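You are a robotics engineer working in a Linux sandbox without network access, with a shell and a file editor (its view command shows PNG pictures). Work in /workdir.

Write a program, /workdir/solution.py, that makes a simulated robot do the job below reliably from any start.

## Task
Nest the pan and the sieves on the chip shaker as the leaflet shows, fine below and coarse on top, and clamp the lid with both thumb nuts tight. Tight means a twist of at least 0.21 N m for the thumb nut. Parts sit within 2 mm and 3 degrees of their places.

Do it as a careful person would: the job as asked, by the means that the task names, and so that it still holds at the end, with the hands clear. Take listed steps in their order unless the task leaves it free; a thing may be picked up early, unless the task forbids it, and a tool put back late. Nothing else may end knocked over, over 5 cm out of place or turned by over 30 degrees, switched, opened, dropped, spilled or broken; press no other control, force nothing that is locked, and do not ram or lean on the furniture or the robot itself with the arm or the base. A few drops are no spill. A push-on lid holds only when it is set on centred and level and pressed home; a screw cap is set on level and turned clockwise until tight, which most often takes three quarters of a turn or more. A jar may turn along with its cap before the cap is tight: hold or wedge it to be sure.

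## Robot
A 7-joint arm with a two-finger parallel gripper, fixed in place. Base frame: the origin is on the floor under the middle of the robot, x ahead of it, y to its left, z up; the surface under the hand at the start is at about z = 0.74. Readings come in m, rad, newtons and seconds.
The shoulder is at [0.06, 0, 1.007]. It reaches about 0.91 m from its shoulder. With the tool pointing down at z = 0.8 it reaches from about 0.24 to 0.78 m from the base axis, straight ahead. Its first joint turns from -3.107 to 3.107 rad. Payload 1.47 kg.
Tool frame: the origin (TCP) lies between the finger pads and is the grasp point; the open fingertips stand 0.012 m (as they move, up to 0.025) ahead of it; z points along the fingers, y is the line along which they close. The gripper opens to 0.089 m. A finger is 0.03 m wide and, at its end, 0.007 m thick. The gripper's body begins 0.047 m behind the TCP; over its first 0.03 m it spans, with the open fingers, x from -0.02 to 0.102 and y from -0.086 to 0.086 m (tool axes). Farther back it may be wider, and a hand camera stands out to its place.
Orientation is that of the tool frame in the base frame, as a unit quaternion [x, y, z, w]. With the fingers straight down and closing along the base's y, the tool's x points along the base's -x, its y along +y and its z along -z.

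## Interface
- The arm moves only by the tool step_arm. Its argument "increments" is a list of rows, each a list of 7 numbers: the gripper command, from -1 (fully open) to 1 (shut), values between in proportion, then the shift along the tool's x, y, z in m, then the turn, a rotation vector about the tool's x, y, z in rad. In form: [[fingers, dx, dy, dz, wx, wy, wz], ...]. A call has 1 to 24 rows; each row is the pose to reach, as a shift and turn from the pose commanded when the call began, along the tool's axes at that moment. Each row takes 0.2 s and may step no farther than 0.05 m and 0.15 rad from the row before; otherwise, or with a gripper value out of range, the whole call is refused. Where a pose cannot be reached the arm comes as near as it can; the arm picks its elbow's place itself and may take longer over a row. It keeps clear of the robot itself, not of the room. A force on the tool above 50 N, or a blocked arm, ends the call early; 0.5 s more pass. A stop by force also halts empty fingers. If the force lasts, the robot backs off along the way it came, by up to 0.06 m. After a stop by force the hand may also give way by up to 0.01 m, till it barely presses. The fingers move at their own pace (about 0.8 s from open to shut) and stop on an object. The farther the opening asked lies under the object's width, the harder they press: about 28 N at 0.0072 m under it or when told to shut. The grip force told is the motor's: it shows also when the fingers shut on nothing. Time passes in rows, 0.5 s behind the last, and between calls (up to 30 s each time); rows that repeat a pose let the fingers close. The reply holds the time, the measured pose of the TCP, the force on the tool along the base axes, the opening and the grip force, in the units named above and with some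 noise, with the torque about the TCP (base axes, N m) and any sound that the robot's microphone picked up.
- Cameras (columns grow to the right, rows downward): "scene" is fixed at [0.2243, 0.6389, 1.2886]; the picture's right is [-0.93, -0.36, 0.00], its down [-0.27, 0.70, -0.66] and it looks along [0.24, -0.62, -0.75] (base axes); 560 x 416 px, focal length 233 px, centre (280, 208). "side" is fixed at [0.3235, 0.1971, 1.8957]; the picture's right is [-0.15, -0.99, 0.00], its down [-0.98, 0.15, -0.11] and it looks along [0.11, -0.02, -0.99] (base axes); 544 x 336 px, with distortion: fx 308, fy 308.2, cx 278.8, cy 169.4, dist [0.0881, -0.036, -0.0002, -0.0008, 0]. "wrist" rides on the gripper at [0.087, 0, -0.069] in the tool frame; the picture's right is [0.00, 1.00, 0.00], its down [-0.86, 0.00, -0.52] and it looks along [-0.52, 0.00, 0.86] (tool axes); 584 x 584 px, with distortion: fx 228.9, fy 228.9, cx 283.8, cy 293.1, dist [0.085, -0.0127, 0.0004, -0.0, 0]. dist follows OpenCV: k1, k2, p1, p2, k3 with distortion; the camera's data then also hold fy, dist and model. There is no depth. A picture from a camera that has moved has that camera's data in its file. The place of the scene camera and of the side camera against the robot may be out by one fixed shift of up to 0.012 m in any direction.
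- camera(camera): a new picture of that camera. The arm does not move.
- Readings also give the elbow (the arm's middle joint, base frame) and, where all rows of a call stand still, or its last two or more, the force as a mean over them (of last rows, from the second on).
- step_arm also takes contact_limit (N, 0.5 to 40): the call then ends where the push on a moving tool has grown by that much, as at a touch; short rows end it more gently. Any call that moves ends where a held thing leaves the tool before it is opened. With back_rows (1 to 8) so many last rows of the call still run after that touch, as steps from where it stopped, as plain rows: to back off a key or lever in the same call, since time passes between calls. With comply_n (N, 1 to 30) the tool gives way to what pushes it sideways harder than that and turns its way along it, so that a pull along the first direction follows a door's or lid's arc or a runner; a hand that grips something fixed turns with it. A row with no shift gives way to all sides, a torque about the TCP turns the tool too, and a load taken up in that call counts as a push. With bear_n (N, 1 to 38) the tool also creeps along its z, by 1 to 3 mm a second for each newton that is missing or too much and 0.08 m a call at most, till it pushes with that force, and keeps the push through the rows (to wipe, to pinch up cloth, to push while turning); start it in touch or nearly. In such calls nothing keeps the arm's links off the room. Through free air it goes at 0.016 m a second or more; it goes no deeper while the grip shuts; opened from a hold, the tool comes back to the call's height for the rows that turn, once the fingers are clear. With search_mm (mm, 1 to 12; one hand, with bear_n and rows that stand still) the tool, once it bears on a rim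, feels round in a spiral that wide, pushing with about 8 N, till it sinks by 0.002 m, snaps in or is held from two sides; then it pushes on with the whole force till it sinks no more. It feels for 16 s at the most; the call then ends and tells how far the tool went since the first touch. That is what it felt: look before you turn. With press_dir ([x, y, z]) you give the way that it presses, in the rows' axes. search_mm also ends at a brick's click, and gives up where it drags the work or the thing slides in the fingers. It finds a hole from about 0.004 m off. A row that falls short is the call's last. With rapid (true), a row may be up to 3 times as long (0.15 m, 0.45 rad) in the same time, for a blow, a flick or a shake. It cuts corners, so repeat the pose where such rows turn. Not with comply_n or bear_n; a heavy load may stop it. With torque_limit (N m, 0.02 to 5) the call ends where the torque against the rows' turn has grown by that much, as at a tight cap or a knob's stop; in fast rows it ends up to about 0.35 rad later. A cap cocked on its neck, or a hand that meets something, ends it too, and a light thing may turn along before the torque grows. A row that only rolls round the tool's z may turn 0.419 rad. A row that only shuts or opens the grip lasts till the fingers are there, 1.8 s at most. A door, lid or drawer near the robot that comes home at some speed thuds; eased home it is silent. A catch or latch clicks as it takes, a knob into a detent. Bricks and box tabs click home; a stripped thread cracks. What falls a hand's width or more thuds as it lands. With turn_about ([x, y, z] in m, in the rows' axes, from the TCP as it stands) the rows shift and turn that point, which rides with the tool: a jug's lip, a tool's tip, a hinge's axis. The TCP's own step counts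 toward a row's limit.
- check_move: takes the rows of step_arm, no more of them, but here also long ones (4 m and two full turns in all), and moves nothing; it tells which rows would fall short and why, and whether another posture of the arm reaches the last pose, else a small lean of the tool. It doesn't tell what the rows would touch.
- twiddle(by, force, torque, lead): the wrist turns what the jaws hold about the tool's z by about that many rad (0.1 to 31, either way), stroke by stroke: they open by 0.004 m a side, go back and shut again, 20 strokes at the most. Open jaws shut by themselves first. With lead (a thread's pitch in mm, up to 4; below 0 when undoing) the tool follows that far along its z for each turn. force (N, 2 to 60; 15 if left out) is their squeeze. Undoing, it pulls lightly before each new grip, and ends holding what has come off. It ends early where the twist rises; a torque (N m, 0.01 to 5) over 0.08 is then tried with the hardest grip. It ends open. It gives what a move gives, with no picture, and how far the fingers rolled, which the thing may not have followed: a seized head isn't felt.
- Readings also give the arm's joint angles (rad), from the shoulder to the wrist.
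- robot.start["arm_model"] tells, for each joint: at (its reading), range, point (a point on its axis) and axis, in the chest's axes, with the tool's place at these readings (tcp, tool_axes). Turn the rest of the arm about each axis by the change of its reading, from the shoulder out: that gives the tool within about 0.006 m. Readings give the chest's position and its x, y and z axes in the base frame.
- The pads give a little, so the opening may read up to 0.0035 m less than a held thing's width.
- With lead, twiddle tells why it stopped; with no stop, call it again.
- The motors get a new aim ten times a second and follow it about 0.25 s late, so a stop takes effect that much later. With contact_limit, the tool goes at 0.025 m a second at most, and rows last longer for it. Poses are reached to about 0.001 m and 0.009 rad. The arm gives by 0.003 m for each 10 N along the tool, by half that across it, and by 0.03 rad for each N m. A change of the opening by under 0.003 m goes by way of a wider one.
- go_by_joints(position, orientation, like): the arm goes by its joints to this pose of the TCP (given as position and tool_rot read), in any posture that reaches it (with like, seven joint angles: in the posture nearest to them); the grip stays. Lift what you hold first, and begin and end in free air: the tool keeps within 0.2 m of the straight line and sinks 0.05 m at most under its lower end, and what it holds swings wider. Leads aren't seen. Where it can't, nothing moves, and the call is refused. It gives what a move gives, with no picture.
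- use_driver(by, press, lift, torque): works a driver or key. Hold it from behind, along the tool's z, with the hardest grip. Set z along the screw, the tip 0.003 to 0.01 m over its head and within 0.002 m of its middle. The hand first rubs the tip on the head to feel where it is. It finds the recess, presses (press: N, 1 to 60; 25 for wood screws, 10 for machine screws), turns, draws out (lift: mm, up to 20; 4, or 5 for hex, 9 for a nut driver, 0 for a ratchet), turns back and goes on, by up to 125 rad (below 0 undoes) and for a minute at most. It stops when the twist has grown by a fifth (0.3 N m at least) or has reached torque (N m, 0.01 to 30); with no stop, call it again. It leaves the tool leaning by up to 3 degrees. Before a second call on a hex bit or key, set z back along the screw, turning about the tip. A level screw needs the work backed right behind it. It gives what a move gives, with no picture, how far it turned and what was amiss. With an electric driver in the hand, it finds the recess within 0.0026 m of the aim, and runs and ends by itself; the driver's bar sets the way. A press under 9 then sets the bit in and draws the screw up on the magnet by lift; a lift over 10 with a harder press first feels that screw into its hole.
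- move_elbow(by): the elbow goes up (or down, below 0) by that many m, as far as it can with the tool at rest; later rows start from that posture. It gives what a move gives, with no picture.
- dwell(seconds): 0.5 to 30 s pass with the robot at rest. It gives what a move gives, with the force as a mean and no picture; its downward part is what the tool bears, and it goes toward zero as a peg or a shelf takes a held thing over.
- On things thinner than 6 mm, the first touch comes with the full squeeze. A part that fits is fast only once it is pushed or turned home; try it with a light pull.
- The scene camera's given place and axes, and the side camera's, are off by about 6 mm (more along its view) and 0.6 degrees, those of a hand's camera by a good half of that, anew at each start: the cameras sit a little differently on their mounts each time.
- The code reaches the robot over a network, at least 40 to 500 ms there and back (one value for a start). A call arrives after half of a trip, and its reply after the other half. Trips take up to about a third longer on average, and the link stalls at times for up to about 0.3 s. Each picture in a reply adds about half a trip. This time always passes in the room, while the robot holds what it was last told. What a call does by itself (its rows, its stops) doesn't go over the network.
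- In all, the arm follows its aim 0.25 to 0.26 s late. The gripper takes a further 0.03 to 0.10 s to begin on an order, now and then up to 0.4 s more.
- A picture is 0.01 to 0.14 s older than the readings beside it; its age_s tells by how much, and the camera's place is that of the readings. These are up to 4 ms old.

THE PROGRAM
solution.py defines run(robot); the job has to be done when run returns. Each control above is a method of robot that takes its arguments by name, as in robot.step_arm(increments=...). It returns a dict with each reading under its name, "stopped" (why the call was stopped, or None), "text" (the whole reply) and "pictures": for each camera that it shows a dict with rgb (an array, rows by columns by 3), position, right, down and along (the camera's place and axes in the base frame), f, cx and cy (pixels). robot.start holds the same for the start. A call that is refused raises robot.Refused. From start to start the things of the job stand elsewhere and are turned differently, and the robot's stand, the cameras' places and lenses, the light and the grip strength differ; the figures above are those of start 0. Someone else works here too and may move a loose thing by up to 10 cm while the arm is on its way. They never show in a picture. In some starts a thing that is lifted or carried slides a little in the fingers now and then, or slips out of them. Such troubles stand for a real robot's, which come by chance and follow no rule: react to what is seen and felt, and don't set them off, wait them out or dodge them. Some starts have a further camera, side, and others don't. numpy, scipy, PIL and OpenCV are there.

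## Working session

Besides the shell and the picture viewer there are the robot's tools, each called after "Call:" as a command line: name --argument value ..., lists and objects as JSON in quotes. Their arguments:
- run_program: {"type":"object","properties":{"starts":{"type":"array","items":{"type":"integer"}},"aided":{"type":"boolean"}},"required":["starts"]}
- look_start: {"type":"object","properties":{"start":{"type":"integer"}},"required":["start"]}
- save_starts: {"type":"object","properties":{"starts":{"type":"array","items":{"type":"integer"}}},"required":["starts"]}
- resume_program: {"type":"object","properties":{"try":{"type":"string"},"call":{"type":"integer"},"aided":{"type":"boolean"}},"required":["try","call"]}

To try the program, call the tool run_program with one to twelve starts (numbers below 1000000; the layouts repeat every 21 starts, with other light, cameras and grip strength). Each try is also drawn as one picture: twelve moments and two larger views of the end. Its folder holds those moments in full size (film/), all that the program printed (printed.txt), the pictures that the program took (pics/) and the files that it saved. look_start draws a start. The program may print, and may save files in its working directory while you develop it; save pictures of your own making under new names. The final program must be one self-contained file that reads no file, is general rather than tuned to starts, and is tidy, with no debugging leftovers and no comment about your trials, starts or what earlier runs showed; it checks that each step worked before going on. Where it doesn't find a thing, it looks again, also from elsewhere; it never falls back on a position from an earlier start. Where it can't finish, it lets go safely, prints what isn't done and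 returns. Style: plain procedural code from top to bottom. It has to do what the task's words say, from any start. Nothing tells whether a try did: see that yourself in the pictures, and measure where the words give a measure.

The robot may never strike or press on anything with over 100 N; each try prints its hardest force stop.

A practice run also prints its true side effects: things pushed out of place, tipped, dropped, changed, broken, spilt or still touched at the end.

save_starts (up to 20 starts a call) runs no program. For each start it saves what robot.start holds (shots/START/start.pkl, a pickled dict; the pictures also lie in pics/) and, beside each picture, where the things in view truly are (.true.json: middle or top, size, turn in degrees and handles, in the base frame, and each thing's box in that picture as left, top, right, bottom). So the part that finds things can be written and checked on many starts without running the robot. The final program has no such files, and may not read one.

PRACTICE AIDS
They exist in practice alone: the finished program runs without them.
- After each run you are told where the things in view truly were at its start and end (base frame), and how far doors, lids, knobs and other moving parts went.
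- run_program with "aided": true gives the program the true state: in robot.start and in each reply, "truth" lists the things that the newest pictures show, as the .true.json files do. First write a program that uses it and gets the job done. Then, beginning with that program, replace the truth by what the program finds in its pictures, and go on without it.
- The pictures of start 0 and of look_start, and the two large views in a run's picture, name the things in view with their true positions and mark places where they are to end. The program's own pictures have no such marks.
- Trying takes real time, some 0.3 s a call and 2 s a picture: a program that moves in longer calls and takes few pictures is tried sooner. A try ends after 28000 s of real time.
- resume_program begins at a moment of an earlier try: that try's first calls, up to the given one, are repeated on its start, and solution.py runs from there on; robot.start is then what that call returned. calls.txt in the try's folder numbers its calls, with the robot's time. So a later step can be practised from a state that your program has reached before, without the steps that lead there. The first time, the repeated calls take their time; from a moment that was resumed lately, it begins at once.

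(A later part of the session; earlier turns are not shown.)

```bash
cd /workdir; cat src/p4_act.py
```

```text
# ---------------------------------------------------------------- moving

def hand():
    return frame(S.reading['position'], Rotation.from_quat(S.reading['tool_rot']).as_matrix())


def grip_width(kind):
    return {'nut': 0.029, 'lid': 0.025}.get(kind, 0.004)


def close_to(a, b, distance, angle):
    return np.linalg.norm((a - b)[:3, 3]) < distance and np.linalg.norm(rotvec_of(inverse(a) @ b)) < angle


def command(name, aim, **arguments):
    """Run a control that takes the hand to aim; notices when the part has left the fingers.

    Rows count from the pose last commanded, so that is kept in S.aim.
    """
    S.reading = getattr(S.robot, name)(**arguments)
    relaxed = hand() @ frame(-(S.reading['ft_force'] @ hand()[:3, :3]) * (0.00015, 0.00015, 0.0003))
    S.aim = aim if not S.reading['stopped'] and close_to(aim, relaxed, 0.002, 0.03) else relaxed
    if S.held and S.reading['finger_gap'] < 0.6 * grip_width(S.held):
        S.loose.append((S.held, upright((*(hand() @ S.load)[:2, 3], S.table))))
        S.held = None
        raise Lost
    return S.reading['stopped']


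def step(rows, **options):
    fingers = float(np.clip(1 - 2 * S.gap / FULL_GAP, -1, 1))
    increments = [[fingers, *np.round(row, 6).tolist()] for row in rows]
    return command('step_arm', nudged(S.aim, rows[-1]), increments=increments, **options)


def set_gap(gap):
    if gap != S.gap:
        S.gap = gap
        step(np.zeros((2, 6)))


def move(target, pace=0.03, **options):
    """Go straight to the pose, at most pace in a row; tells why it stopped early, if it did."""
    for _ in range(6):
        change = inverse(S.aim) @ target
        way = np.concatenate([change[:3, 3], rotvec_of(change)])
        count = int(max(np.linalg.norm(way[:3]) / pace, np.linalg.norm(way[3:]) / 0.12)) + 1
        rows = [way * k / count for k in range(1, min(count, 23) + 1)]
        stopped = step(rows + rows[-1:], **options)
        if stopped or count <= 23:
            break
    return stopped


def lift(height, pace=0.015, **options):
    return move(raised(S.aim, height), pace, **options)


def rise():
    """Go up to carrying height, leaning the hand as far as the reach calls for."""
    here = S.aim
    if here[2, 3] < S.table + CARRY - 0.01:
        tops = np.array([leaned(here, CARRY, lean) for lean in (0, 0.08, 0.16, 0.24, 0.32, 0.4)])
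        top = tops[np.argmax(postures(tops)[1] >= 0)]
        if not close_to(here, top, 1, 0.02):
            lift(min(0.03, S.table + CARRY - here[2, 3]))
        move(top)


def travel(target):
    """Go by the joints to a pose at carrying height or above, over the top where something is in the way."""
    rise()
    if close_to(hand(), target, 0.004, 0.03):
        return
    start, end = np.array(S.reading['joint angles']), postures(target[None])[0][0]
    legs = [(target, end)]
    load = None
    if S.held:
        points = outline(S.held, Z)[:, :3]
        points = place(S.load, np.vstack([points, points * (1, 1, 0)]))
        load = np.array([points.min(0), points.max(0)])
    if S.shaker is not None and room(np.linspace(start, end, 25)[2:-2], S.reading['finger_gap'], obstacles(), load) < 0.012:
        middle = arm((start + end)[None] / 2)[0][0]
        out = middle[:2, 3] - S.shoulder[:2]
        middle[:3, 3] = (*(S.shoulder[:2] + out * min(1, 0.58 / np.linalg.norm(out))), S.table + CARRY + 0.09)
        legs.insert(0, (middle, postures(middle[None])[0][0]))
    for pose, joints in legs:
        try:
            command('go_by_joints', pose, position=pose[:3, 3].tolist(), like=joints.tolist(),
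                    orientation=Rotation.from_matrix(pose[:3, :3]).as_quat().tolist())
        except S.robot.Refused:
            move(pose)
    if not close_to(hand(), target, 0.01, 0.1):
        raise Failed('the arm did not get where it was sent')


# ---------------------------------------------------------------- keeping track of the things

def snapshot():
    return make_view(S.robot.camera(camera='wrist')['pictures']['wrist'], S.reading)


def see_load(view):
    """Measure how the part sits in the fingers, where it may have slid or swivelled; tells whether it shows."""
    pads = frame(0.012 * Z)
    slides = spread(view.hand @ pads, span(0.008, 0.002), [0], span(0.012, 0.002), [0], span(0.42, 0.07), [0])
    slack = np.array([0.005, 0.0002, 0.005, 0.005, 0.1, 0.02]) if S.held == 'nut' else FREE
    pose, score = best_fit([view], S.held, slides @ inverse(pads) @ S.load, slack)
    load = inverse(view.hand) @ pose
    # A nut is too small for its distance to be told well: it has moved only if it has done so across the view.
    sight = (S.load - S.mount)[:3, 3]
    across = np.linalg.norm(np.cross((load - S.load)[:3, 3], sight)) / np.linalg.norm(sight)
    if score > THERE and (S.held != 'nut' or across > 0.0015 or tilt_of(inverse(S.load) @ load) > 0.1):
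        S.load = load
    return score > THERE


def look():
    """A picture of the room; a held part is measured in it and then left out."""
    view = snapshot()
    if S.held:
        view.shows_load = see_load(view)
        hide_load(view)
    return view


def note_parts(views):
    """Update the loose parts from these views; gives those that were seen."""
    seen, kept = [], []
    for kind in dict.fromkeys(S.left):
        wanted = S.left.count(kind) - (S.held == kind)
        found = find(views, kind)[:wanted]
        others = [pose for name, pose in S.loose if name == kind and all(apart(pose, new) > 0.02 for new in found)]
        others.sort(key=lambda pose: len(showing(views, kind, pose)))
        seen += [(kind, pose) for pose in found]
        kept += [(kind, pose) for pose in others[:wanted - len(found)]]
    S.loose = seen + kept
    return seen


def note_shaker(views):
    """Update the shaker's pose from these views, with its rods in the same order; tells whether it was seen."""
    for pose in find(views, 'shaker')[:1]:
        if S.shaker is not None and abs(wrap(yaw_of(pose) - yaw_of(S.shaker))) > np.pi / 2:
            pose = pose @ turn(np.pi * Z)
        S.shaker = pose
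        return True
    return False


def outlook(angle, out=0.5, height=0.38, lean=0.35):
    position = (*(S.shoulder[:2] + out * np.array([np.cos(angle), np.sin(angle)])), S.table + height)
    return upright(position, angle) @ DOWN @ turn(lean * Y)


def survey(needed):
    """Look over the table, from more and more places, till the needed things are all seen."""
    rounds = ([outlook(S.ahead + angle) for angle in (0.7, 0, -0.7)],
              [outlook(S.ahead + angle, 0.34, 0.36, 0.2) for angle in (-1.1, -0.35, 0.35, 1.1)],
              [outlook(S.ahead + angle, 0.68, 0.36, 0.5) for angle in (1.3, 0.8, 0.3, -0.3, -0.8, -1.3)])
    views = []
    for poses in rounds:
        rise()
        if not S.held:
            set_gap(FULL_GAP if views else 0.01)
        for pose in sorted(poses, key=lambda pose: abs(bearing(pose) - np.sign(bearing(hand()) - S.ahead) * np.pi)):
            travel(pose)
            views.append(look())
        names = ['shaker'] if 'shaker' in needed and note_shaker(views) else []
        names += [kind for kind, _ in note_parts(views)]
        missing = [kind for kind in needed if names.count(kind) < needed.count(kind)]
        if not missing:
            return views
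    raise Failed(f'the {missing[0]} is not to be seen')


def shaker_views():
    """Pictures of the shaker from above, with the camera on three sides of it."""
    views = []
    for swing in (1.9, 0, -1.9):
        out = np.linalg.norm(S.shaker[:2, 3] - S.shoulder[:2])
        travel(outlook(bearing(S.shaker), min(out, 0.63), CARRY + 0.02 * bool(S.stack or S.held), 0) @ turn(swing * Z))
        views.append(look())
    return views


def take_stock():
    """Find the shaker and all the parts, and calibrate the wrist camera on them."""
    views = survey(['shaker', *PARTS]) + shaker_views()
    S.shaker, *poses = calibrate(views, [('shaker', S.shaker)] + S.loose)
    S.loose = [(kind, pose) for (kind, _), pose in zip(S.loose, poses)]
    S.on_table = [pose[:2, 3] for pose in poses]


def shaker_stays(view):
    """Whether the shaker is where it was; if this picture leaves a doubt, it is found and measured anew."""
    pose, score = fit_near([view], 'shaker', S.shaker, 0.006)
    if score > THERE and close_to(pose, S.shaker, 0.002, 0.03):
        return True
    before = S.shaker
    pose, score = fit_near(shaker_views(), 'shaker', before, 0.012, span(0.06, 0.03))
    if score < SEEN:
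        survey(['shaker'])
        pose, score = fit_near(shaker_views(), 'shaker', S.shaker, 0.012, span(0.06, 0.03))
    S.shaker = before if close_to(pose, before, 0.001, 0.015) else pose
    return False


def see_on_stack(view, kind, goal):
    """The pose of a bowl or the lid that lies at about its goal, or None."""
    offsets, tilts = span(0.009, 0.003), span(0.12, 0.06)
    pose, score = best_fit([view], kind, spread(goal, offsets, offsets, [0, 0.004, 0.008], tilts, tilts, [0]), FREE)
    return pose if score > THERE and colour_share(view, kind, pose) > 0.5 else None


# ---------------------------------------------------------------- taking a part

def nearest(kind, near):
    return min((pose for name, pose in S.loose if name == kind), key=lambda pose: apart(pose, near))


def locate(kind, goal, near):
    """Bring the hand over the loose part of this kind that is nearest to a pose; gives its pose as seen from there."""
    for _ in range(8):
        pose = nearest(kind, near)
        way = plan(kind, pose, goal)
        out = np.clip(np.linalg.norm(pose[:2, 3] - S.shoulder[:2]), 0.35, 0.63)
        travel(way.hover if way else outlook(bearing(pose), out, 0.33, 0.2))
        view = look()
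        askew = see_on_stack(view, kind, goal) if kind != 'nut' and on_shaker(pose) else None
        if askew is not None:
            pose[:] = askew
            return pose
        note_parts([view])
        if nearest(kind, pose) is pose:
            survey([kind] * S.left.count(kind))
        elif apart(nearest(kind, pose), pose) < 0.02:
            if way and kind == 'nut' and S.fallen:
                move(raised(way.final, 0.07))
                note_parts([look()])
            return nearest(kind, pose)
    raise Failed(f'the {kind} does not stay where it is seen')


def grasp(kind, pose, way):
    """From above, take a last look at the part, close the fingers on it and lift it."""
    set_gap(way.gap)
    travel(way.hover)
    move(raised(way.final, 0.055))
    seen, score = fit_near([look()], kind, pose, 0.006, {'lid': span(0.06, 0.03), 'nut': span(0.17, 0.17)}.get(kind, [0]))
    if score < THERE:
        raise Lost
    final = (frame((seen - pose)[:3, 3]) if kind in BOWLS else seen @ inverse(pose)) @ way.final
    move(raised(final, 0.035))
    if move(final, 0.005, contact_limit=4) and (hand() - final)[2, 3] > 0.002:
        raise Lost
    set_gap(0)
    if abs(S.reading['finger_gap'] / grip_width(kind) - 1) > (1.2 if kind in BOWLS else 0.15):
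        raise Lost
    S.held, S.load = kind, frame((inverse(hand()) @ final)[:3, 3] * (1, 0, 1)) @ inverse(way.grip)
    S.loose = [(name, other) for name, other in S.loose if other is not pose]
    lift(0.055)
    if not look().shows_load:
        lift(-0.055, 0.004, contact_limit=3)
        let_go()
        S.loose.append((kind, pose))
        raise Lost
    move(way.hover)


def fetch(kind, goal, near):
    """Pick a part up for its goal; where the plan has a stop on the way, it is put down there."""
    pose = locate(kind, goal, near)
    way = plan(kind, pose, goal)
    if not way:
        raise Failed(f'the {kind} cannot be reached with a grip that is clear of the other things')
    grasp(kind, pose, way)
    if way.goal is not goal:
        set_aside(way.goal)
        raise Lost


def let_go():
    kind, S.held = S.held, None
    set_gap(open_gap(kind))


def get_clear(kind):
    """After a miss or a slip, open the fingers and go up."""
    set_gap(open_gap(kind))
    rise()


# ---------------------------------------------------------------- putting a part in its place

# Where to try a part that does not go into its seat, around where the seat is taken to be.
PROBES = np.vstack([np.zeros(6), circle(0.0012, 0, 6), circle(0.0024, 0, 10)])[:, :3]


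def above(goal):
    """How far the held part is above its goal."""
    return (hand() @ S.load - goal)[2, 3]


def put(pose, pace=0.03, **options):
    """Move the held part to this pose."""
    return move(pose @ inverse(S.load), pace, **options)


def bring(index):
    """Carry the held part over its place on the shaker; gives that place, turned as suits the arm."""
    checked = False
    for _ in range(3):
        way = way_to_put(S.held, goal_of(index), inverse(S.load))
        if not way:
            break
        goal = way.final @ S.load
        travel(way.hover)
        if checked or shaker_stays(look()):
            return goal
        checked = True
    set_aside(free_spot())
    raise Lost


def insert(goal, depth):
    """Lower the held bowl or lid into its seat, which it enters depth above the goal."""
    put(raised(goal, depth + 0.012))
    for count, offset in enumerate(PROBES):
        if count % 4 == 0:
            look()
        put(raised(frame(offset) @ goal, depth + 0.003))
        put(raised(frame(offset) @ goal, -0.001), 0.0015, contact_limit=3)
        if above(goal) < depth - 0.003:
            break
        lift(0.003)
    else:
        lift(0.012)
        set_aside(free_spot())
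        raise Lost
    for _ in range(3):
        if above(goal) < 0.003 and apart(hand() @ S.load, goal) < 0.0009:
            break
        put(raised(goal, max(above(goal), 0.002)), 0.001, contact_limit=3)
        lift(-0.001 - above(goal), 0.0015, contact_limit=3)


def stack(index):
    """Seat the held bowl or lid on the shaker's axis, let go of it and see that it sits right."""
    kind, goal = S.held, bring(index)
    insert(goal, ROD_H - STACK_H - LID_H if kind == 'lid' else SKIRT)
    let_go()
    lift(0.05)
    pose = see_on_stack(look(), kind, goal)
    if pose is None or apart(pose, goal) > 0.0018 or (pose - goal)[2, 3] > 0.003 or tilt_of(pose) > 0.045:
        S.loose.append((kind, goal))
        raise Lost
    return pose


def set_aside(spot):
    """Put the held part down on the table."""
    kind = S.held
    way = way_to_put(kind, spot, inverse(S.load))
    if not way:
        raise Failed(f'there is no room to put the {kind} down')
    spot = way.final @ S.load
    travel(way.hover)
    look()
    put(raised(spot, 0.02))
    lift(-0.024, 0.002, contact_limit=3)
    let_go()
    S.loose.append((kind, spot))
    lift(0.05)


# ---------------------------------------------------------------- the nuts

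SEAT_H = STACK_H + BAR_H
TIGHT = 0.30
FIRM = 0.2


def swing(axis, angle, pace, **options):
    """Turn the hand about the upright line through axis, anticlockwise from above; gives the angle turned."""
    rolls = tilt_of(S.aim) < 0.02 and np.linalg.norm((S.aim[:3, 3] - axis)[:2]) < 0.0012
    count = int(abs(angle) / (pace if rolls else min(pace, 0.14))) + 1
    turned, stopped = 0, None
    for rows in np.array_split(np.full(count, angle / count), max(count // 24, int(abs(angle) / 3.15)) + 1):
        start = S.aim
        centre = np.zeros(3) if rolls else place(inverse(start), axis[None])[0]
        spins = np.outer(np.cumsum(rows), -Z if rolls else Z @ start[:3, :3])
        rows = np.hstack([centre - Rotation.from_rotvec(spins).apply(centre), spins])
        stopped = step([*rows, rows[-1]], **options)
        turned += wrap(yaw_of(S.aim @ inverse(start)) - np.sign(angle)) + np.sign(angle)
        if stopped:
            break
    return turned, stopped


def swing_to(axis, yaw, grip, high, low):
    """Turn the hand within its range till the grip's nut has this yaw."""
    middle = (high + low) / 2
    angle = yaw - middle - wrap(yaw_of(S.aim @ inverse(grip)) - middle)
    if abs(angle) > 0.05:
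        swing(axis, angle, 0.4)


def screwed(nut, angle):
    """The nut's pose after a clockwise turn by angle."""
    return nudged(nut, (0, 0, -PITCH * angle / (2 * np.pi), 0, 0, -angle))


def start_nut(index):
    """Set the held nut on its rod and turn it till the thread holds it against a light pull; gives its pose."""
    goal = bring(index)
    for attempt in range(4):
        put(raised(goal, LEAD_IN + 0.012))
        look()
        high, low = turning_range(goal, inverse(S.load))
        goal = upright(goal[:3, 3], high)
        put(raised(goal, LEAD_IN + 0.005))
        put(raised(goal, -0.005), 0.0015, contact_limit=3)
        if above(goal) > 0.0015 or attempt:
            step(np.zeros((2, 6)), bear_n=8, search_mm=5 + attempt, press_dir=(-Z @ hand()[:3, :3]).tolist())
        axis = (goal if apart(hand() @ S.load, goal) > 0.001 else hand() @ S.load)[:3, 3]
        lift(-0.002, 0.001, contact_limit=3)
        turned, _ = swing(axis, -min(high - low, np.pi), 0.14, torque_limit=0.15)
        if lift(0.012, 0.001, contact_limit=5):
            let_go()
            return screwed(goal, -turned)
        swing(axis, -turned, 0.4)
    set_aside(free_spot())
    raise Lost


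def see_nut(nut):
    """The nut's pose on its rod, from a picture."""
    guesses = spread(nut, [0], [0], span(0.006, 0.001), [0], [0], [-0.17, 0, 0.17])
    seen, score = best_fit([look()], 'nut', guesses, FREE * (0, 0, 1, 0, 0, 1))
    if score < SEEN:
        raise Failed('a nut is not on its rod')
    return seen


def twist(nut):
    """The torque with which the nut resists a clockwise turn."""
    return (S.reading['ft_torque'] + np.cross((hand() - nut)[:3, 3], S.reading['ft_force']))[2]


def stroke(nut, turning, angle, pace, torque):
    """Grip the nut on two flats and turn it clockwise; gives its new pose and whether it bore the torque."""
    grip, high, low = turning
    start = high - (high - yaw_of(nut)) % FLAT
    nut = upright(nut[:3, 3], start)
    swing_to(nut[:3, 3], start, *turning)
    if not close_to(S.aim, nut @ grip, 0.0005, 0.01):
        move(nut @ grip)
    set_gap(0)
    if abs(S.reading['finger_gap'] - grip_width('nut')) > 0.004:
        raise Failed('a nut is not on its rod')
    limit = float(max(torque - twist(nut), 0.1))
    turned, stopped = swing(nut[:3, 3], -min(angle, start - low, np.pi), pace, torque_limit=limit)
    return screwed(nut, -turned), bool(stopped)


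def run_down(nut):
    """Turn the nut down its rod till it all but touches the lid's bar; gives its new pose."""
    turning, stops = turning_grip(nut), 0
    move(upright(nut[:3, 3], yaw_of(hand() @ DOWN)) @ turning[0])
    for _ in range(60):
        left = (nut[2, 3] - S.table - SEAT_H) / PITCH * 2 * np.pi - 0.15
        if left < 0.1 or stops == 2:
            return nut
        nut, stopped = stroke(nut, turning, left, 0.28, 0.2)
        set_gap(0.044)
        stops = stops + 1 if stopped else 0
    raise Failed('a nut does not go down its rod')


def tighten(nut):
    """Go to the nut and turn it a little; tells whether it bore the torque, and then turns on till the pads slip."""
    turning = grip, high, low = turning_grip(nut)
    if apart(hand(), nut) > 0.03:
        finals = np.array([upright(nut[:3, 3], yaw) @ grip for yaw in np.linspace(high, (high + low) / 2, 5)])
        way = approach(finals, np.arange(5.0), [open_gap('nut')] * 5, 0.03, obstacles(stack=False))
        if not way:
            raise Failed('a nut cannot be reached on its rod')
        travel(way.hover)
        move(raised(way.final, 0.02))
        move(way.final, 0.004, contact_limit=4)
    _, bore = stroke(upright(nut[:3, 3], yaw_of(see_nut(nut))), turning, 0.38, 0.03, TIGHT)
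    if bore:
        swing(nut[:3, 3], -FIRM, 0.08)
    set_gap(0.044)
    return bore


def clamp():
    """Tighten the nuts by turns, so that the lid stays level, till each has borne the torque three times running."""
    running = 0
    for nut in S.nuts[::-1] * 15:
        running = running + 1 if tighten(nut) else 0
        if running == 6:
            return
    raise Failed('the nuts do not get tight')
```

```bash
cd /workdir; cat src/p5_setup.py dev/debug.py; cat t22.py t25.py tr.sh dev/util.py
```

```text
# ---------------------------------------------------------------- the job

def set_up(robot):
    """Take the arm's and the cameras' data from the start."""
    start = robot.start
    model, picture, scene = start['arm_model'], start['pictures']['wrist'], start['pictures']['scene']
    chest = frame(start['chest position'])
    S.robot, S.reading, S.gap = robot, start, start['finger_gap']
    S.aim = hand()
    S.at, S.limits, S.axes = (np.array(model[key], float) for key in ('at', 'range', 'axis'))
    S.axes /= np.linalg.norm(S.axes, axis=1, keepdims=True)
    S.points = place(chest, np.array(model['point']))
    S.tool_at = chest @ frame(model['tcp'], Rotation.from_matrix(np.transpose(model['tool_axes'])).as_matrix())
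    S.shoulder = S.points[1]
    S.arm_length = np.linalg.norm(np.diff(S.points[[1, 3, 5]], axis=0), axis=1).sum()
    S.mount = inverse(hand()) @ frame(picture['position'], camera_axes(picture))
    S.told_axes = S.mount[:3, :3].copy()
    S.ahead = bearing(frame(scene['position'] + scene['along'] * (TABLE_Z - scene['position'][2]) / scene['along'][2]))
    S.table, S.shaker, S.stack, S.lid = TABLE_Z, None, 0, None
    S.loose, S.left, S.nuts, S.fallen = [], list(PARTS), [], False
    S.held, S.load = None, None


def persist(kind, action):
    """Do the action, again if the part is missed or slips; gives its result."""
    for _ in range(12):
        try:
            return action()
        except Lost:
            S.fallen |= kind == 'nut'
            get_clear(kind)
    raise Failed(f'the {kind} could not be brought to its place')


def bring_closer():
    """Move the nuts that the finished stack would bar the way to."""
    S.stack, S.lid = STACK_H, frame(STACK_H * Z)
    barred = [pose for kind, pose in S.loose if kind == 'nut' and not plan(kind, pose, goal_of(5))]
    S.stack, S.lid = 0, None
    for pose in barred:
        persist('nut', lambda: (fetch('nut', free_spot(), pose), set_aside(free_spot())))


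def fit_part(index):
    fetch(PARTS[index], goal_of(index), goal_of(index))
    return start_nut(index) if PARTS[index] == 'nut' else stack(index)


def check_work():
    """With the hand clear, see that the lid lies level on the stack and that both nuts are down on it."""
    view = look()
    lid = see_on_stack(view, 'lid', S.shaker @ S.lid)
    if lid is None or apart(lid, S.shaker) > 0.003 or tilt_of(lid) > 0.05:
        raise Failed('the lid does not sit right')


def give_up():
    """Put down what the hand holds: on a free spot or, if that cannot be, on whatever is below."""
    for put_down in (lambda: set_aside(free_spot()), lambda: lift(-CARRY - 0.1, 0.005, contact_limit=3)):
        try:
            if S.held:
                put_down()
        except (Failed, Lost, S.robot.Refused):
            continue
    S.held = None
    set_gap(max(S.gap, 0.048))


def do_job():
    lift(max(0, S.table + 0.36 - hand()[2, 3]), 0.03)
    take_stock()
    bring_closer()
    for index, kind in enumerate(PARTS):
        pose = persist(kind, lambda: fit_part(index))
        S.left.remove(kind)
        if kind in BOWLS:
            S.stack = goal_of(index)[2, 3] - S.table + BOWL_H
        elif kind == 'lid':
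            S.lid = inverse(S.shaker) @ upright((*pose[:2, 3], S.table + STACK_H), yaw_of(pose))
        else:
            S.nuts.append(run_down(pose))
    clamp()
    rise()
    check_work()


def run(robot):
    set_up(robot)
    try:
        do_job()
        print('Done: the stack is nested and both nuts are tight.')
    except (Failed, robot.Refused) as reason:
        print(f'Stopped: {reason}. Not done:', ', '.join([*(f'fitting the {kind}' for kind in S.left), 'clamping the lid']))
        give_up()
        rise()


# ======== practice-only tracing (not part of the final program)
import pickle as _pickle, time as _time, traceback as _tb, sys as _sys
np.set_printoptions(precision=4, suppress=True, linewidth=200)
_D = SimpleNamespace(seat={}, n=0, depth=0, calls=0, truth=None, out=open('trace.txt', 'w', buffering=1))
def _log(*a):
    print(f"{S.reading['t']:6.1f} #{_D.calls:<4d}" + ' ' * _D.depth, *a, file=_D.out)
def _fmt(v):
    if isinstance(v, np.ndarray) and v.shape == (4, 4):
        return f"<{v[0,3]:.4f} {v[1,3]:.4f} {v[2,3]:.4f} y{np.degrees(yaw_of(v if v[2,2]>0 else v@DOWN)):.1f} t{np.degrees(tilt_of(v)):.1f}{'' if v[2,2]>0 else ' v'}>"
    if isinstance(v, SimpleNamespace):
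        return f"way({_fmt(v.final)} c{v.clear:.3f})" if hasattr(v, 'final') else f'view{getattr(v,"n","")}'
    if isinstance(v, (list, tuple)): return '[' + ', '.join(map(_fmt, v)) + ']'
    if isinstance(v, np.ndarray): return str(v) if v.size < 8 else f'arr{v.shape}'
    if isinstance(v, (float, np.floating)): return f'{v:.4f}'
    return str(v)[:60]
def _trace(name, args=True, enter=True):
    if name not in globals(): return
    f = globals()[name]
    def g(*a, **k):
        if enter: _log('>', name, _fmt(a) if args else '')
        _D.depth += 1
        try: r = f(*a, **k)
        except BaseException as e:
            _D.depth -= 1; _log('!', name, repr(e)); raise
        _D.depth -= 1
        if r is not None or not enter: _log('<', name, '' if enter or not args else _fmt(a), '=', _fmt(r))
        return r
    globals()[name] = g
_command = command
def command(name, aim, **k):
    try: return _command(name, aim, **k)
    finally:
        _D.calls += 1
        r = S.reading
        if r['gripper_force'] > 5: _D.grip = r['gripper_force']
        extra = [l for l in r['text'].split('\n') if l.split(':')[0] not in ('t','position','tool_rot','ft_force','ft_torque','finger_gap','gripper_force','joint angles','elbow','chest position','chest axes',"joints allow a turn about the tool's z of",'stopped','truth') and not l.startswith('stopped')]
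        _log(name[:4], len(k.get('increments', [])), {a: b for a, b in k.items() if a in ('contact_limit','torque_limit','search_mm','bear_n')} or '', _fmt(hand()), 'e', np.round((hand()-aim)[:3,3]*1000,1).tolist(), 'F', r['ft_force'], 'M', r['ft_torque'], 'g', r['finger_gap'], (r['stopped'] or '')[:50], ' | '.join(extra)[:250])
def snapshot():
    r = S.robot.camera(camera='wrist'); _D.calls += 1
    pic = r['pictures']['wrist']
    state = {k: v for k, v in S.reading.items() if k not in ('pictures', 'truth')}
    jpg = cv2.imencode('.png', pic['rgb'])[1]
    _pickle.dump(dict(pic={k: v for k, v in pic.items() if k != 'rgb'}, png=jpg, state=state, truth=r.get('truth'),
                      S={k: v for k, v in vars(S).items() if k not in ('robot', 'reading')}, where=[f.name for f in _tb.extract_stack() if f.name not in ('g',)][-6:]), open(f'v{_D.n:03d}.pkl', 'wb'))
    view = make_view(pic, S.reading); view.n = _D.n; _D.n += 1
    tr = ''
    if r.get('truth'):
        old = _D.truth or {}
        for t in r['truth']:
            key = (t['name'], tuple(t['centre']), t['tilt'])
            if key not in old: tr += f" {t['name']}{t['centre']}y{t['yaw']}t{t['tilt']}"
            old[key] = 1
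        _D.truth = old
    _log('look', view.n, tr)
    return view
for _n in ('survey','take_stock','locate','grasp','insert','bring','stack','set_down','fetch','start_nut','run_down','tighten','stroke','bring_closer','set_aside','fit_part','get_clear'): _trace(_n)
for _n in ('best_fit','note_parts','choose_grip','calibrate','see_nut','turning_grip','see_on_stack','shaker_stays'): _trace(_n, args=_n in ('choose_grip',), enter=False)
_find = find
def find(*a, **k):
    global best_fit
    keep, best_fit = best_fit, _best_fit_plain
    try: return _find(*a, **k)
    finally: best_fit = keep
_calibrate = calibrate
def calibrate(*a):
    global best_fit
    keep, best_fit = best_fit, _best_fit_plain
    try: return _calibrate(*a)
    finally:
        best_fit = keep; _log('mount', S.mount[:3, 3], 'table', S.table)
_see_load = see_load
def see_load(*a):
    r = _see_load(*a); _log('load', S.load[:3, 3], 'axis', S.load[:3,2], r); return r
_run = run
def run(robot):
    try: _run(robot)
    except Exception:
        print(_tb.format_exc()[-900:])
    print('end t', S.reading['t'], 'views', _D.n, 'cpu', round(_time.process_time()))
_trace('clamp'); _trace('plan', enter=False)
_tighten = tighten
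def tighten(nut):
    r = _tighten(nut)
    if _D.truth is not None:
        T = [t for t in S.robot.camera(camera='wrist')['truth'] if t['name'] == 'thumb nut']; _D.calls += 1
        T.sort(key=lambda t: np.linalg.norm(np.array(t['centre'][:2]) - goal_of(5)[:2, 3]))
        _log('TRUE', [t['yaw'] for t in T], r, _D.grip)
    return r
_start_nut = start_nut
def start_nut(index):
    r = _start_nut(index)
    if _D.truth is not None:
        T = [t for t in S.robot.camera(camera='wrist')['truth'] if t['name'] == 'thumb nut']; _D.calls += 1
        T.sort(key=lambda t: np.linalg.norm(np.array(t['centre'][:2]) - r[:2, 3]))
        _D.seat[index - 5] = round(T[0]['yaw'] + (S.table + ROD_H - LEAD_IN - r[2, 3]) / PITCH * 360); _log('SEATYAW', index, _D.seat[index - 5], T[0]['centre'])
    return r
import pickle,glob,sys,numpy as np
for run in sys.argv[1:]:
    print(run)
    last={}
    for f in sorted(glob.glob(f'runs/{run}/v*.pkl')):
        d=pickle.load(open(f,'rb')); T=d['truth']
        if not T or d['S']['stack']==0: continue
        sh=[t for t in T if 'shaker' in t['name']]
        if sh: c=np.array(sh[0]['centre'][:2]); 
        s=''
        for t in T:
            if 'shaker' in t['name']: continue
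            o=np.array(t['centre'][:2])-c
            if np.linalg.norm(o)<0.01 and t['centre'][2]<0.96:
                s+=f" {t['name'][:6]}({o[0]*1000:.0f},{o[1]*1000:.0f},{t['centre'][2]*1000:.0f},t{t['tilt']})"
        print(f[-8:-4], f"{d['state']['t']:.0f}", d['where'][-4:-2], s)
import re,sys,glob
for r in sorted(sum((glob.glob(a) for a in sys.argv[1:]),[])):
    L=open(r+'/trace.txt').read().split('\n')
    seat={}; grip=0; out=''; pos=None
    for i,l in enumerate(L):
        m=re.search(r'SEATYAW (\d) (-?\d+)',l)
        if m: seat[int(m[1])-5]=int(m[2])
        m=re.search(r'TRUE \[(.*)\] (\w+) (\S+)',l)
        if m:
            y=list(map(float,m[1].split(',')))
            tw=[x for x in L[i-6:i] if ' step ' in x][-2]; grip=m[3]
            M=re.search(r"M \[.*, (\S+)\] g (\S+)",tw)
            out+=' ('+','.join(f'{(seat[k]-y[k]+180)%360-180:.0f}' for k in range(len(y)))+')'+('S' if m[2]=='True' else '')+f'{float(M[1]):.2f}'
    print(r[5:],'F',grip,out, '| lost',sum('! fit_part' in l for l in L), 'left' if any('left the tool' in l for l in L) else '')
#!/bin/bash
# tr.sh run from to : compact trace
awk -v a=$2 -v b=$3 '{n=substr($2,2)+0} n>=a && n<=b' runs/$1/trace.txt | sed -E "s/ M \[[^]]*\]//; s/ +/ /g; s/mean force: \[[^]]*\]//; s/stopped in row ([0-9]+): the (force|torque)[^|]*/STOP\1 /; s/'contact_limit': /c/; s/'torque_limit': /t/; s/0\.([0-9]{4})/.\1/g" | grep -v "< best_fit.*XX" | cut -c1-${4:-190}
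import pickle, json, glob, time, sys
src=''.join(open(f'/workdir/src/{f}').read() for f in sorted(__import__('os').listdir('/workdir/src')) if f.endswith('.py'))
exec(compile(src,'src','exec'))
np.set_printoptions(precision=4,suppress=True,linewidth=170)
def tool(r): return frame(r['position'],Rotation.from_quat(r['tool_rot']).as_matrix())
def setup(start):
    st=pickle.load(open(f'/workdir/shots/{start}/start.pkl','rb'))
    set_up(SimpleNamespace(start=st))
    return st
def truth(start):
    T={}
    for f in glob.glob(f'/workdir/shots/{start}/pics/*.true.json'):
        for t in json.load(open(f))['things']: T[(t['name'],tuple(t['centre']))]=t
    return list(T.values())
def loadview(f):
    r=pickle.load(open(f,'rb')); pic=r['pictures']['wrist']
    if 'state' in r: st=r['state']
    else:
        R=camera_axes(pic)@S.told_axes.T
        st=dict(position=pic['position']-np.array([-1.82,-1.06,0.05])*1e-3-R@[0.0867,0,-0.0692],finger_gap=0.089)
    v=make_view(pic,st); v.rgb=pic['rgb']; return v
def overlay(v,items,size=584,crop=True,pad=20):
    px=[]
    for kind,pose in items:
        p,n,seen=trace(v,edges_in(v,kind,pose),pose); px.append(p[seen] if seen.any() else p)
    px=np.vstack(px) if px else np.zeros((0,2))
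    if crop:
        c=(px.min(0)+px.max(0))/2; h=(px.max(0)-px.min(0)).max()/2+pad; lo=c-h; s=size/(2*h)
    else: lo=np.zeros(2); s=size/584
    M=np.array([[s,0,-lo[0]*s],[0,s,-lo[1]*s]])
    im=cv2.warpAffine(v.rgb[...,::-1].copy(),M,(size,size),flags=cv2.INTER_CUBIC)
    m=cv2.warpAffine(v.open,M,(size,size),flags=cv2.INTER_NEAREST)
    cv2.drawContours(im,cv2.findContours(m,cv2.RETR_LIST,cv2.CHAIN_APPROX_SIMPLE)[0],-1,(255,0,255),1)
    for q in (px-lo)*s: cv2.circle(im,(int(q[0]*16),int(q[1]*16)),16 if crop else 8,(0,255,255),-1,cv2.LINE_AA,4)
    return im
def sheet(ims,n=3,f='/tmp/a.png'):
    ims=list(ims)
    while len(ims)%n: ims.append(ims[0]*0)
    cv2.imwrite(f,np.vstack([np.hstack(ims[i:i+n]) for i in range(0,len(ims),n)]))
NAMES={'chip shaker':'shaker','catch pan':'pan','clamp lid':'lid','thumb nut':'nut'}
def dbg(f,state=True):
    d=pickle.load(open(f,'rb'))
    if state:
        for k,v in d['S'].items(): setattr(S,k,v)
    pic=dict(d['pic'],rgb=cv2.imdecode(d['png'],1))
    v=make_view(pic,d['state']); v.rgb=pic['rgb']; v.truth=d['truth']; v.where=d['where']; v.state=d['state']; v.f=f
    return v
def tpose(t):
    c=t['centre']; return upright((c[0],c[1],c[2]-t['size'][2]/2+(S.table-0.74)),np.radians(t['yaw']))
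def label(im,text):
    cv2.putText(im,text,(4,14),0,0.45,(0,0,255),1); return im
```

```bash
cd /workdir; python3 t25.py 'runs/023*'; python3 t22.py 023_start22 023_start24
```

```text
023_start21 F 28.2  (-7,14)0.12 (14,14)0.15 (14,34)S0.35 (24,34)S0.32 (24,36)S0.24 (31,36)S0.39 (31,36)S0.17 (32,36)S0.16 (32,36)S0.15 (32,36)S0.34 (32,37)S0.28 (33,37)S0.21 | lost 0 
023_start22 F 27.6  (-9,14)0.10 (13,14)0.12 (13,29)S0.35 (28,29)S0.39 (28,32)S0.17 (31,32)S0.31 (31,33)S0.28 (32,33)S0.25 (31,50)S-0.04 (32,50)S0.32 (32,59)S0.29 (46,59)S0.02 | lost 1 
023_start23 F 28.2  (-8,13)0.16 (13,13)0.21 (13,35)S0.35 (24,35)S0.14 (24,51)S0.26 (35,51)S0.16 (35,58)S0.12 (42,58)S0.23 (42,63)S0.32 (58,63)S0.33 (58,70)S0.15 (67,70)S0.13 | lost 1 
023_start24 F 26.9  (-9,12)0.18 (13,12)0.16 (13,29)0.13 (24,29)S0.07 (24,39)S0.20 (34,39)S0.06 (34,47)S0.18 (48,47)S0.30 (48,48)S0.12 (48,58)S0.18 (69,58)S0.06 (69,59)S0.27 (73,59)S0.35 | lost 0 
023_start25 F 27.8  (-8,13)0.18 (12,13)0.19 (12,33)S0.14 (24,33)S0.21 (24,33)S0.23 (33,33)S0.24 (33,46)S0.27 (45,46)S0.22 (45,46)S0.14 (46,46)S0.10 (46,46)S0.20 (51,46)S0.29 | lost 2 left
023_start26 F 27.8  (-8,13)0.13 (13,13)0.14 (13,31)S0.31 (24,31)S0.39 (24,33)S0.16 (28,33)S0.22 (28,34)S0.19 (28,34)S0.28 (28,34)S0.30 (29,34)S0.18 (29,35)S0.26 (30,35)S0.11 | lost 0 
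023_start31 F 20.6  (-7,14)0.17 (14,14)0.15 (14,31)S0.21 (22,31)0.24 (22,39)S0.17 (22,39)0.06 (22,43)S0.20 (28,43)-0.03 (28,43)S0.16 (30,43)S0.15 (30,43)0.08 (40,43)S0.25 (40,43)S0.08 (40,43)0.13 (40,43)S0.15 (48,43)0.19 (48,44)-0.05 (50,43)S0.19 (50,45)S0.19 (53,45)0.15 (53,52)0.05 (53,52)-0.01 (53,53)S0.13 (53,53)S0.11 (53,53)S0.09 (56,53)S0.02 (56,55)S0.14 (56,55)S0.18 (56,55)S0.03 (59,55)-0.04 (59,58)S0.16 (59,58)S0.16 | lost 0 
023_start37 F 27.9  (-7,12)0.08 (14,12)0.17 (14,34)S0.27 (26,34)S0.41 (26,35)S0.23 (33,35)S0.41 (33,35)S0.30 (33,35)S0.11 (33,36)S0.15 (33,36)S0.23 (33,36)S0.26 (34,36)S0.27 | lost 0 
023_start22
v012 89 ['fetch', 'locate']  catch (1,1,807,t0)
v013 93 ['fetch', 'grasp']  catch (1,1,807,t0)
v014 102 ['fetch', 'grasp']  catch (1,1,807,t0)
v015 108 ['stack', 'bring']  catch (1,1,807,t0)
v016 111 ['stack', 'insert']  catch (1,1,807,t0) fine s(0,-1,861,t0)
v017 119 ['fit_part', 'stack']  catch (1,1,807,t0) fine s(1,0,841,t0)
v018 126 ['fetch', 'locate']  catch (1,1,807,t0) fine s(1,0,841,t0)
v019 134 ['fetch', 'grasp']  catch (1,1,807,t0) fine s(1,0,841,t0)
v020 143 ['fetch', 'grasp']  catch (1,1,807,t0) fine s(1,0,841,t0)
v021 149 ['stack', 'bring']  catch (1,1,807,t0) fine s(1,0,841,t0)
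v022 152 ['stack', 'insert']  catch (1,1,807,t0) fine s(1,0,841,t0) medium(2,0,895,t0)
v023 160 ['fit_part', 'stack']  catch (1,1,807,t0) fine s(1,0,841,t0) medium(2,1,875,t0)
v024 166 ['fetch', 'locate']  catch (1,1,807,t0) fine s(1,0,841,t0) medium(2,1,875,t0)
v025 171 ['fetch', 'grasp']  catch (1,1,807,t0) fine s(1,0,841,t0) medium(2,1,875,t0)
v026 176 ['fetch', 'locate']  catch (1,1,807,t0) fine s(1,0,841,t0) medium(2,1,875,t0)
v027 180 ['fetch', 'locate']  catch (1,1,807,t0) fine s(1,0,841,t0) medium(2,1,875,t0)
v028 185 ['fetch', 'grasp']  catch (1,1,807,t0) fine s(1,0,841,t0) medium(2,1,875,t0)
v029 194 ['fetch', 'grasp']  catch (1,1,807,t0) fine s(1,0,841,t0) medium(2,1,875,t0)
v030 200 ['stack', 'bring']  catch (1,1,807,t0) fine s(1,0,841,t0) medium(2,1,875,t0)
v031 202 ['stack', 'insert']  catch (1,1,807,t0) fine s(1,0,841,t0) medium(2,1,875,t0) coarse(1,1,929,t0)
v032 211 ['fit_part', 'stack']  catch (1,1,807,t0) fine s(1,0,841,t0) medium(1,1,875,t0) coarse(1,0,909,t0)
v033 215 ['fetch', 'locate']  catch (1,1,807,t0) fine s(1,0,841,t0) medium(1,1,875,t0) coarse(1,0,909,t0)
v034 221 ['fetch', 'grasp']  catch (1,1,807,t0) fine s(1,0,841,t0) medium(1,1,875,t0) coarse(1,0,909,t0)
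v035 229 ['fetch', 'grasp']  catch (1,1,807,t0) fine s(1,0,841,t0) medium(1,1,875,t0) coarse(1,0,909,t0)
v036 237 ['stack', 'bring']  catch (1,1,807,t0) fine s(1,0,841,t0) medium(1,1,875,t0) coarse(1,0,909,t0)
v037 239 ['stack', 'insert']  catch (1,1,807,t0) fine s(1,0,841,t0) medium(1,1,875,t0) coarse(1,0,909,t0)
v038 249 ['fit_part', 'stack']  catch (1,1,807,t0) fine s(1,0,841,t0) medium(1,1,875,t0) coarse(1,0,909,t0) clamp (1,0,945,t0)
v039 255 ['fetch', 'locate']  catch (1,1,807,t0) fine s(1,0,841,t0) medium(1,1,875,t0) coarse(1,0,909,t0) clamp (1,0,945,t0)
v040 261 ['fetch', 'grasp']  catch (1,1,807,t0) fine s(1,0,841,t0) medium(1,1,875,t0) coarse(1,0,909,t0) clamp (1,0,945,t0)
v041 269 ['fetch', 'grasp']  catch (1,1,807,t0) fine s(1,0,841,t0) medium(1,1,875,t0) coarse(1,0,909,t0) clamp (1,0,945,t0)
v042 275 ['start_nut', 'bring']  catch (1,1,807,t0) fine s(1,0,841,t0) medium(1,1,875,t0) coarse(1,0,909,t0) clamp (1,0,945,t0)
v043 282 ['shaker_stays', 'shaker_views']  catch (1,1,807,t0) fine s(1,0,841,t0) medium(1,1,875,t0) coarse(1,0,909,t0) clamp (1,0,945,t0)
v044 286 ['shaker_stays', 'shaker_views']  catch (1,1,807,t0) fine s(1,0,841,t0) medium(1,1,875,t0) coarse(1,0,909,t0) clamp (1,0,945,t0)
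v045 290 ['shaker_stays', 'shaker_views']  catch (1,1,807,t0) fine s(1,0,841,t0) medium(1,1,875,t0) coarse(1,0,909,t0) clamp (1,0,945,t0)
v046 293 ['start_nut', 'start_nut']  catch (1,1,807,t0) fine s(1,0,841,t0) medium(1,1,875,t0) coarse(1,0,909,t0) clamp (1,0,945,t0)
v047 435 ['fetch', 'locate']  catch (1,1,807,t0) fine s(1,0,841,t0) medium(2,0,875,t0) coarse(1,0,909,t0) clamp (1,0,945,t0)
v048 441 ['fetch', 'grasp']  catch (1,1,807,t0) fine s(1,0,841,t0) medium(2,0,875,t0) coarse(1,0,909,t0) clamp (1,0,945,t0)
v049 450 ['fetch', 'grasp']  catch (1,1,807,t0) fine s(1,0,841,t0) medium(2,0,875,t0) coarse(1,0,909,t0) clamp (1,0,945,t0)
v050 457 ['start_nut', 'bring']  catch (1,1,807,t0) fine s(1,0,841,t0) medium(2,0,875,t0) coarse(1,0,909,t0) clamp (1,0,945,t0)
v051 459 ['start_nut', 'start_nut']  catch (1,1,807,t0) fine s(1,0,841,t0) medium(2,0,875,t0) coarse(1,0,909,t0) clamp (1,0,945,t0)
v052 607 ['tighten', 'see_nut']  catch (1,1,807,t0) fine s(1,0,841,t0) medium(2,0,875,t0) coarse(1,0,909,t0) clamp (1,0,945,t0)
v053 628 ['tighten', 'see_nut']  catch (1,1,807,t0) fine s(1,0,841,t0) medium(2,0,875,t0) coarse(1,0,909,t0) clamp (1,0,945,t0)
v054 646 ['tighten', 'see_nut']  catch (1,1,807,t0) fine s(1,0,841,t0) medium(2,0,875,t0) coarse(1,0,909,t0) clamp (1,0,945,t0)
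v055 664 ['tighten', 'see_nut']  catch (1,1,807,t0) fine s(1,0,841,t0) medium(2,0,875,t0) coarse(1,0,909,t0) clamp (1,0,945,t0)
v056 681 ['tighten', 'see_nut']  catch (1,1,807,t0) fine s(1,0,841,t0) medium(2,0,875,t0) coarse(1,0,909,t0) clamp (1,0,945,t0)
v057 698 ['tighten', 'see_nut']  catch (1,1,807,t0) fine s(1,0,841,t0) medium(2,0,875,t0) coarse(1,0,909,t0) clamp (1,0,945,t0)
v058 716 ['tighten', 'see_nut']  catch (1,1,807,t0) fine s(1,0,841,t0) medium(2,0,875,t0) coarse(1,0,909,t0) clamp (1,0,945,t0)
v059 733 ['tighten', 'see_nut']  catch (1,1,807,t0) fine s(1,0,841,t0) medium(2,0,875,t0) coarse(1,0,909,t0) clamp (1,0,945,t0)
v060 750 ['tighten', 'see_nut']  catch (1,1,807,t0) fine s(1,0,841,t0) medium(2,0,875,t0) coarse(1,0,909,t0) clamp (1,0,945,t0)
v061 770 ['tighten', 'see_nut']  catch (1,1,807,t0) fine s(1,0,841,t0) medium(2,0,875,t0) coarse(1,0,909,t0) clamp (1,0,945,t0)
v062 790 ['tighten', 'see_nut']  catch (1,1,807,t0) fine s(1,0,841,t0) medium(2,0,875,t0) coarse(1,0,909,t0) clamp (1,0,945,t0)
v063 808 ['tighten', 'see_nut']  catch (1,1,807,t0) fine s(1,0,841,t0) medium(2,0,875,t0) coarse(1,0,909,t0) clamp (1,0,945,t0)
v064 822 ['do_job', 'check_work']  catch (1,1,807,t0) fine s(1,0,841,t0) medium(2,0,875,t0) coarse(2,0,909,t0) clamp (1,0,945,t0)
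023_start24
v017 125 ['fetch', 'locate']  catch (0,0,807,t0)
v018 129 ['fetch', 'grasp']  catch (0,0,807,t0)
v019 137 ['fetch', 'grasp']  catch (0,0,807,t0)
v020 142 ['stack', 'bring']  catch (0,0,807,t0)
v021 145 ['stack', 'insert']  catch (0,0,807,t0) fine s(-1,-1,861,t0)
v022 153 ['fit_part', 'stack']  catch (0,0,807,t0) fine s(0,-1,841,t0)
v023 159 ['fetch', 'locate']  catch (0,0,807,t0) fine s(0,-1,841,t0)
v024 166 ['fetch', 'grasp']  catch (0,0,807,t0) fine s(0,-1,841,t0)
v025 174 ['fetch', 'grasp']  catch (0,0,807,t0) fine s(0,-1,841,t0)
v026 180 ['stack', 'bring']  catch (0,0,807,t0) fine s(0,-1,841,t0)
v027 184 ['shaker_stays', 'shaker_views']  catch (0,0,807,t0) fine s(0,-1,841,t0)
v028 188 ['shaker_stays', 'shaker_views']  catch (0,0,807,t0) fine s(0,-1,841,t0)
v029 191 ['shaker_stays', 'shaker_views']  catch (0,0,807,t0) fine s(0,-1,841,t0)
v030 197 ['stack', 'insert']  catch (0,0,807,t0) fine s(0,-1,841,t0) medium(0,1,895,t0)
v031 205 ['fit_part', 'stack']  catch (0,0,807,t0) fine s(1,0,841,t0) medium(1,0,875,t0)
v032 211 ['fetch', 'locate']  catch (0,0,807,t0) fine s(1,0,841,t0) medium(1,0,875,t0)
v033 215 ['fetch', 'grasp']  catch (0,0,807,t0) fine s(1,0,841,t0) medium(1,0,875,t0)
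v034 223 ['fetch', 'grasp']  catch (0,0,807,t0) fine s(1,0,841,t0) medium(1,0,875,t0)
v035 228 ['stack', 'bring']  catch (0,0,807,t0) fine s(1,0,841,t0) medium(1,0,875,t0)
v036 231 ['stack', 'insert']  catch (0,0,807,t0) fine s(1,0,841,t0) medium(1,0,875,t0) coarse(0,0,929,t0)
v037 240 ['fit_part', 'stack']  catch (0,0,807,t0) fine s(1,0,841,t0) medium(1,0,875,t0) coarse(1,1,909,t0)
v038 246 ['fetch', 'locate']  catch (0,0,807,t0) fine s(1,0,841,t0) medium(1,0,875,t0) coarse(1,1,909,t0)
v039 252 ['fetch', 'grasp']  catch (0,0,807,t0) fine s(1,0,841,t0) medium(1,0,875,t0) coarse(1,1,909,t0)
v040 260 ['fetch', 'grasp']  catch (0,0,807,t0) fine s(1,0,841,t0) medium(1,0,875,t0) coarse(1,1,909,t0)
v041 266 ['stack', 'bring']  catch (0,0,807,t0) fine s(1,0,841,t0) medium(1,0,875,t0) coarse(1,1,909,t0)
v042 268 ['stack', 'insert']  catch (0,0,807,t0) fine s(1,0,841,t0) medium(1,0,875,t0) coarse(1,1,909,t0)
v043 286 ['fit_part', 'stack']  catch (0,0,807,t0) fine s(1,0,841,t0) medium(1,0,875,t0) coarse(1,1,909,t0) clamp (1,0,945,t0)
v044 292 ['fetch', 'locate']  catch (0,0,807,t0) fine s(1,0,841,t0) medium(1,0,875,t0) coarse(1,1,909,t0) clamp (1,0,945,t0)
v045 296 ['fetch', 'grasp']  catch (0,0,807,t0) fine s(1,0,841,t0) medium(1,0,875,t0) coarse(1,1,909,t0) clamp (1,0,945,t0)
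v046 304 ['fetch', 'grasp']  catch (0,0,807,t0) fine s(1,0,841,t0) medium(1,0,875,t0) coarse(1,1,909,t0) clamp (1,0,945,t0)
v047 310 ['start_nut', 'bring']  catch (0,0,807,t0) fine s(1,0,841,t0) medium(1,0,875,t0) coarse(1,1,909,t0) clamp (1,0,945,t0)
v048 312 ['start_nut', 'start_nut']  catch (0,0,807,t0) fine s(1,0,841,t0) medium(1,0,875,t0) coarse(1,1,909,t0) clamp (1,0,945,t0)
v049 586 ['fetch', 'locate']  catch (0,0,807,t0) fine s(1,-1,841,t0) medium(1,0,875,t0) coarse(2,0,909,t0) clamp (2,-1,945,t0)
v050 592 ['fetch', 'grasp']  catch (0,0,807,t0) fine s(1,-1,841,t0) medium(1,0,875,t0) coarse(2,0,909,t0) clamp (2,-1,945,t0)
v051 600 ['fetch', 'grasp']  catch (0,0,807,t0) fine s(1,-1,841,t0) medium(1,0,875,t0) coarse(2,0,909,t0) clamp (2,-1,945,t0)
v052 607 ['start_nut', 'bring']  catch (0,0,807,t0) fine s(1,-1,841,t0) medium(1,0,875,t0) coarse(2,0,909,t0) clamp (2,-1,945,t0)
v053 609 ['start_nut', 'start_nut']  catch (0,0,807,t0) fine s(1,-1,841,t0) medium(1,0,875,t0) coarse(2,0,909,t0) clamp (2,-1,945,t0)
v054 743 ['tighten', 'see_nut']  catch (0,0,807,t0) fine s(1,-1,841,t0) medium(1,0,875,t0) coarse(2,0,909,t0) clamp (2,-1,945,t0)
v055 762 ['tighten', 'see_nut']  catch (0,0,807,t0) fine s(1,-1,841,t0) medium(1,0,875,t0) coarse(2,0,909,t0) clamp (2,-1,945,t0)
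v056 782 ['tighten', 'see_nut']  catch (0,0,807,t0) fine s(1,-1,841,t0) medium(1,0,875,t0) coarse(2,0,909,t0) clamp (2,-1,945,t0)
v057 802 ['tighten', 'see_nut']  catch (0,0,807,t0) fine s(1,-1,841,t0) medium(1,0,875,t0) coarse(2,0,909,t0) clamp (2,-1,945,t0)
v058 818 ['tighten', 'see_nut']  catch (0,0,807,t0) fine s(1,-1,841,t0) medium(1,0,875,t0) coarse(2,0,909,t0) clamp (2,-1,945,t0)
v059 832 ['tighten', 'see_nut']  catch (0,0,807,t0) fine s(1,-1,841,t0) medium(1,0,875,t0) coarse(2,0,909,t0) clamp (2,-1,945,t0)
v060 848 ['tighten', 'see_nut']  catch (0,0,807,t0) fine s(1,-1,841,t0) medium(1,0,875,t0) coarse(2,0,909,t0) clamp (2,-1,945,t0)
v061 863 ['tighten', 'see_nut']  catch (0,0,807,t0) fine s(1,-1,841,t0) medium(1,0,875,t0) coarse(2,0,909,t0) clamp (2,-1,945,t0)
v062 880 ['tighten', 'see_nut']  catch (0,0,807,t0) fine s(1,-1,841,t0) medium(1,0,875,t0) coarse(2,0,909,t0) clamp (2,-1,945,t0)
v063 888 ['tighten', 'see_nut']  catch (0,0,807,t0) fine s(1,-1,841,t0) medium(1,0,875,t0) coarse(2,0,909,t0) clamp (2,-1,945,t0)
v064 906 ['tighten', 'see_nut']  catch (0,0,807,t0) fine s(1,-1,841,t0) medium(1,0,875,t0) coarse(2,0,909,t0) clamp (2,-1,945,t0)
v065 924 ['tighten', 'see_nut']  catch (0,0,807,t0) fine s(1,-1,841,t0) medium(1,0,875,t0) coarse(2,0,909,t0) clamp (2,-1,945,t0)
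v066 942 ['tighten', 'see_nut']  catch (0,0,807,t0) fine s(1,-1,841,t0) medium(1,0,875,t0) coarse(2,0,909,t0) clamp (2,-1,945,t0)
v067 954 ['do_job', 'check_work']  catch (0,0,807,t0) fine s(1,-1,841,t0) medium(1,0,875,t0) coarse(2,0,909,t0) clamp (2,-1,945,t0)
```

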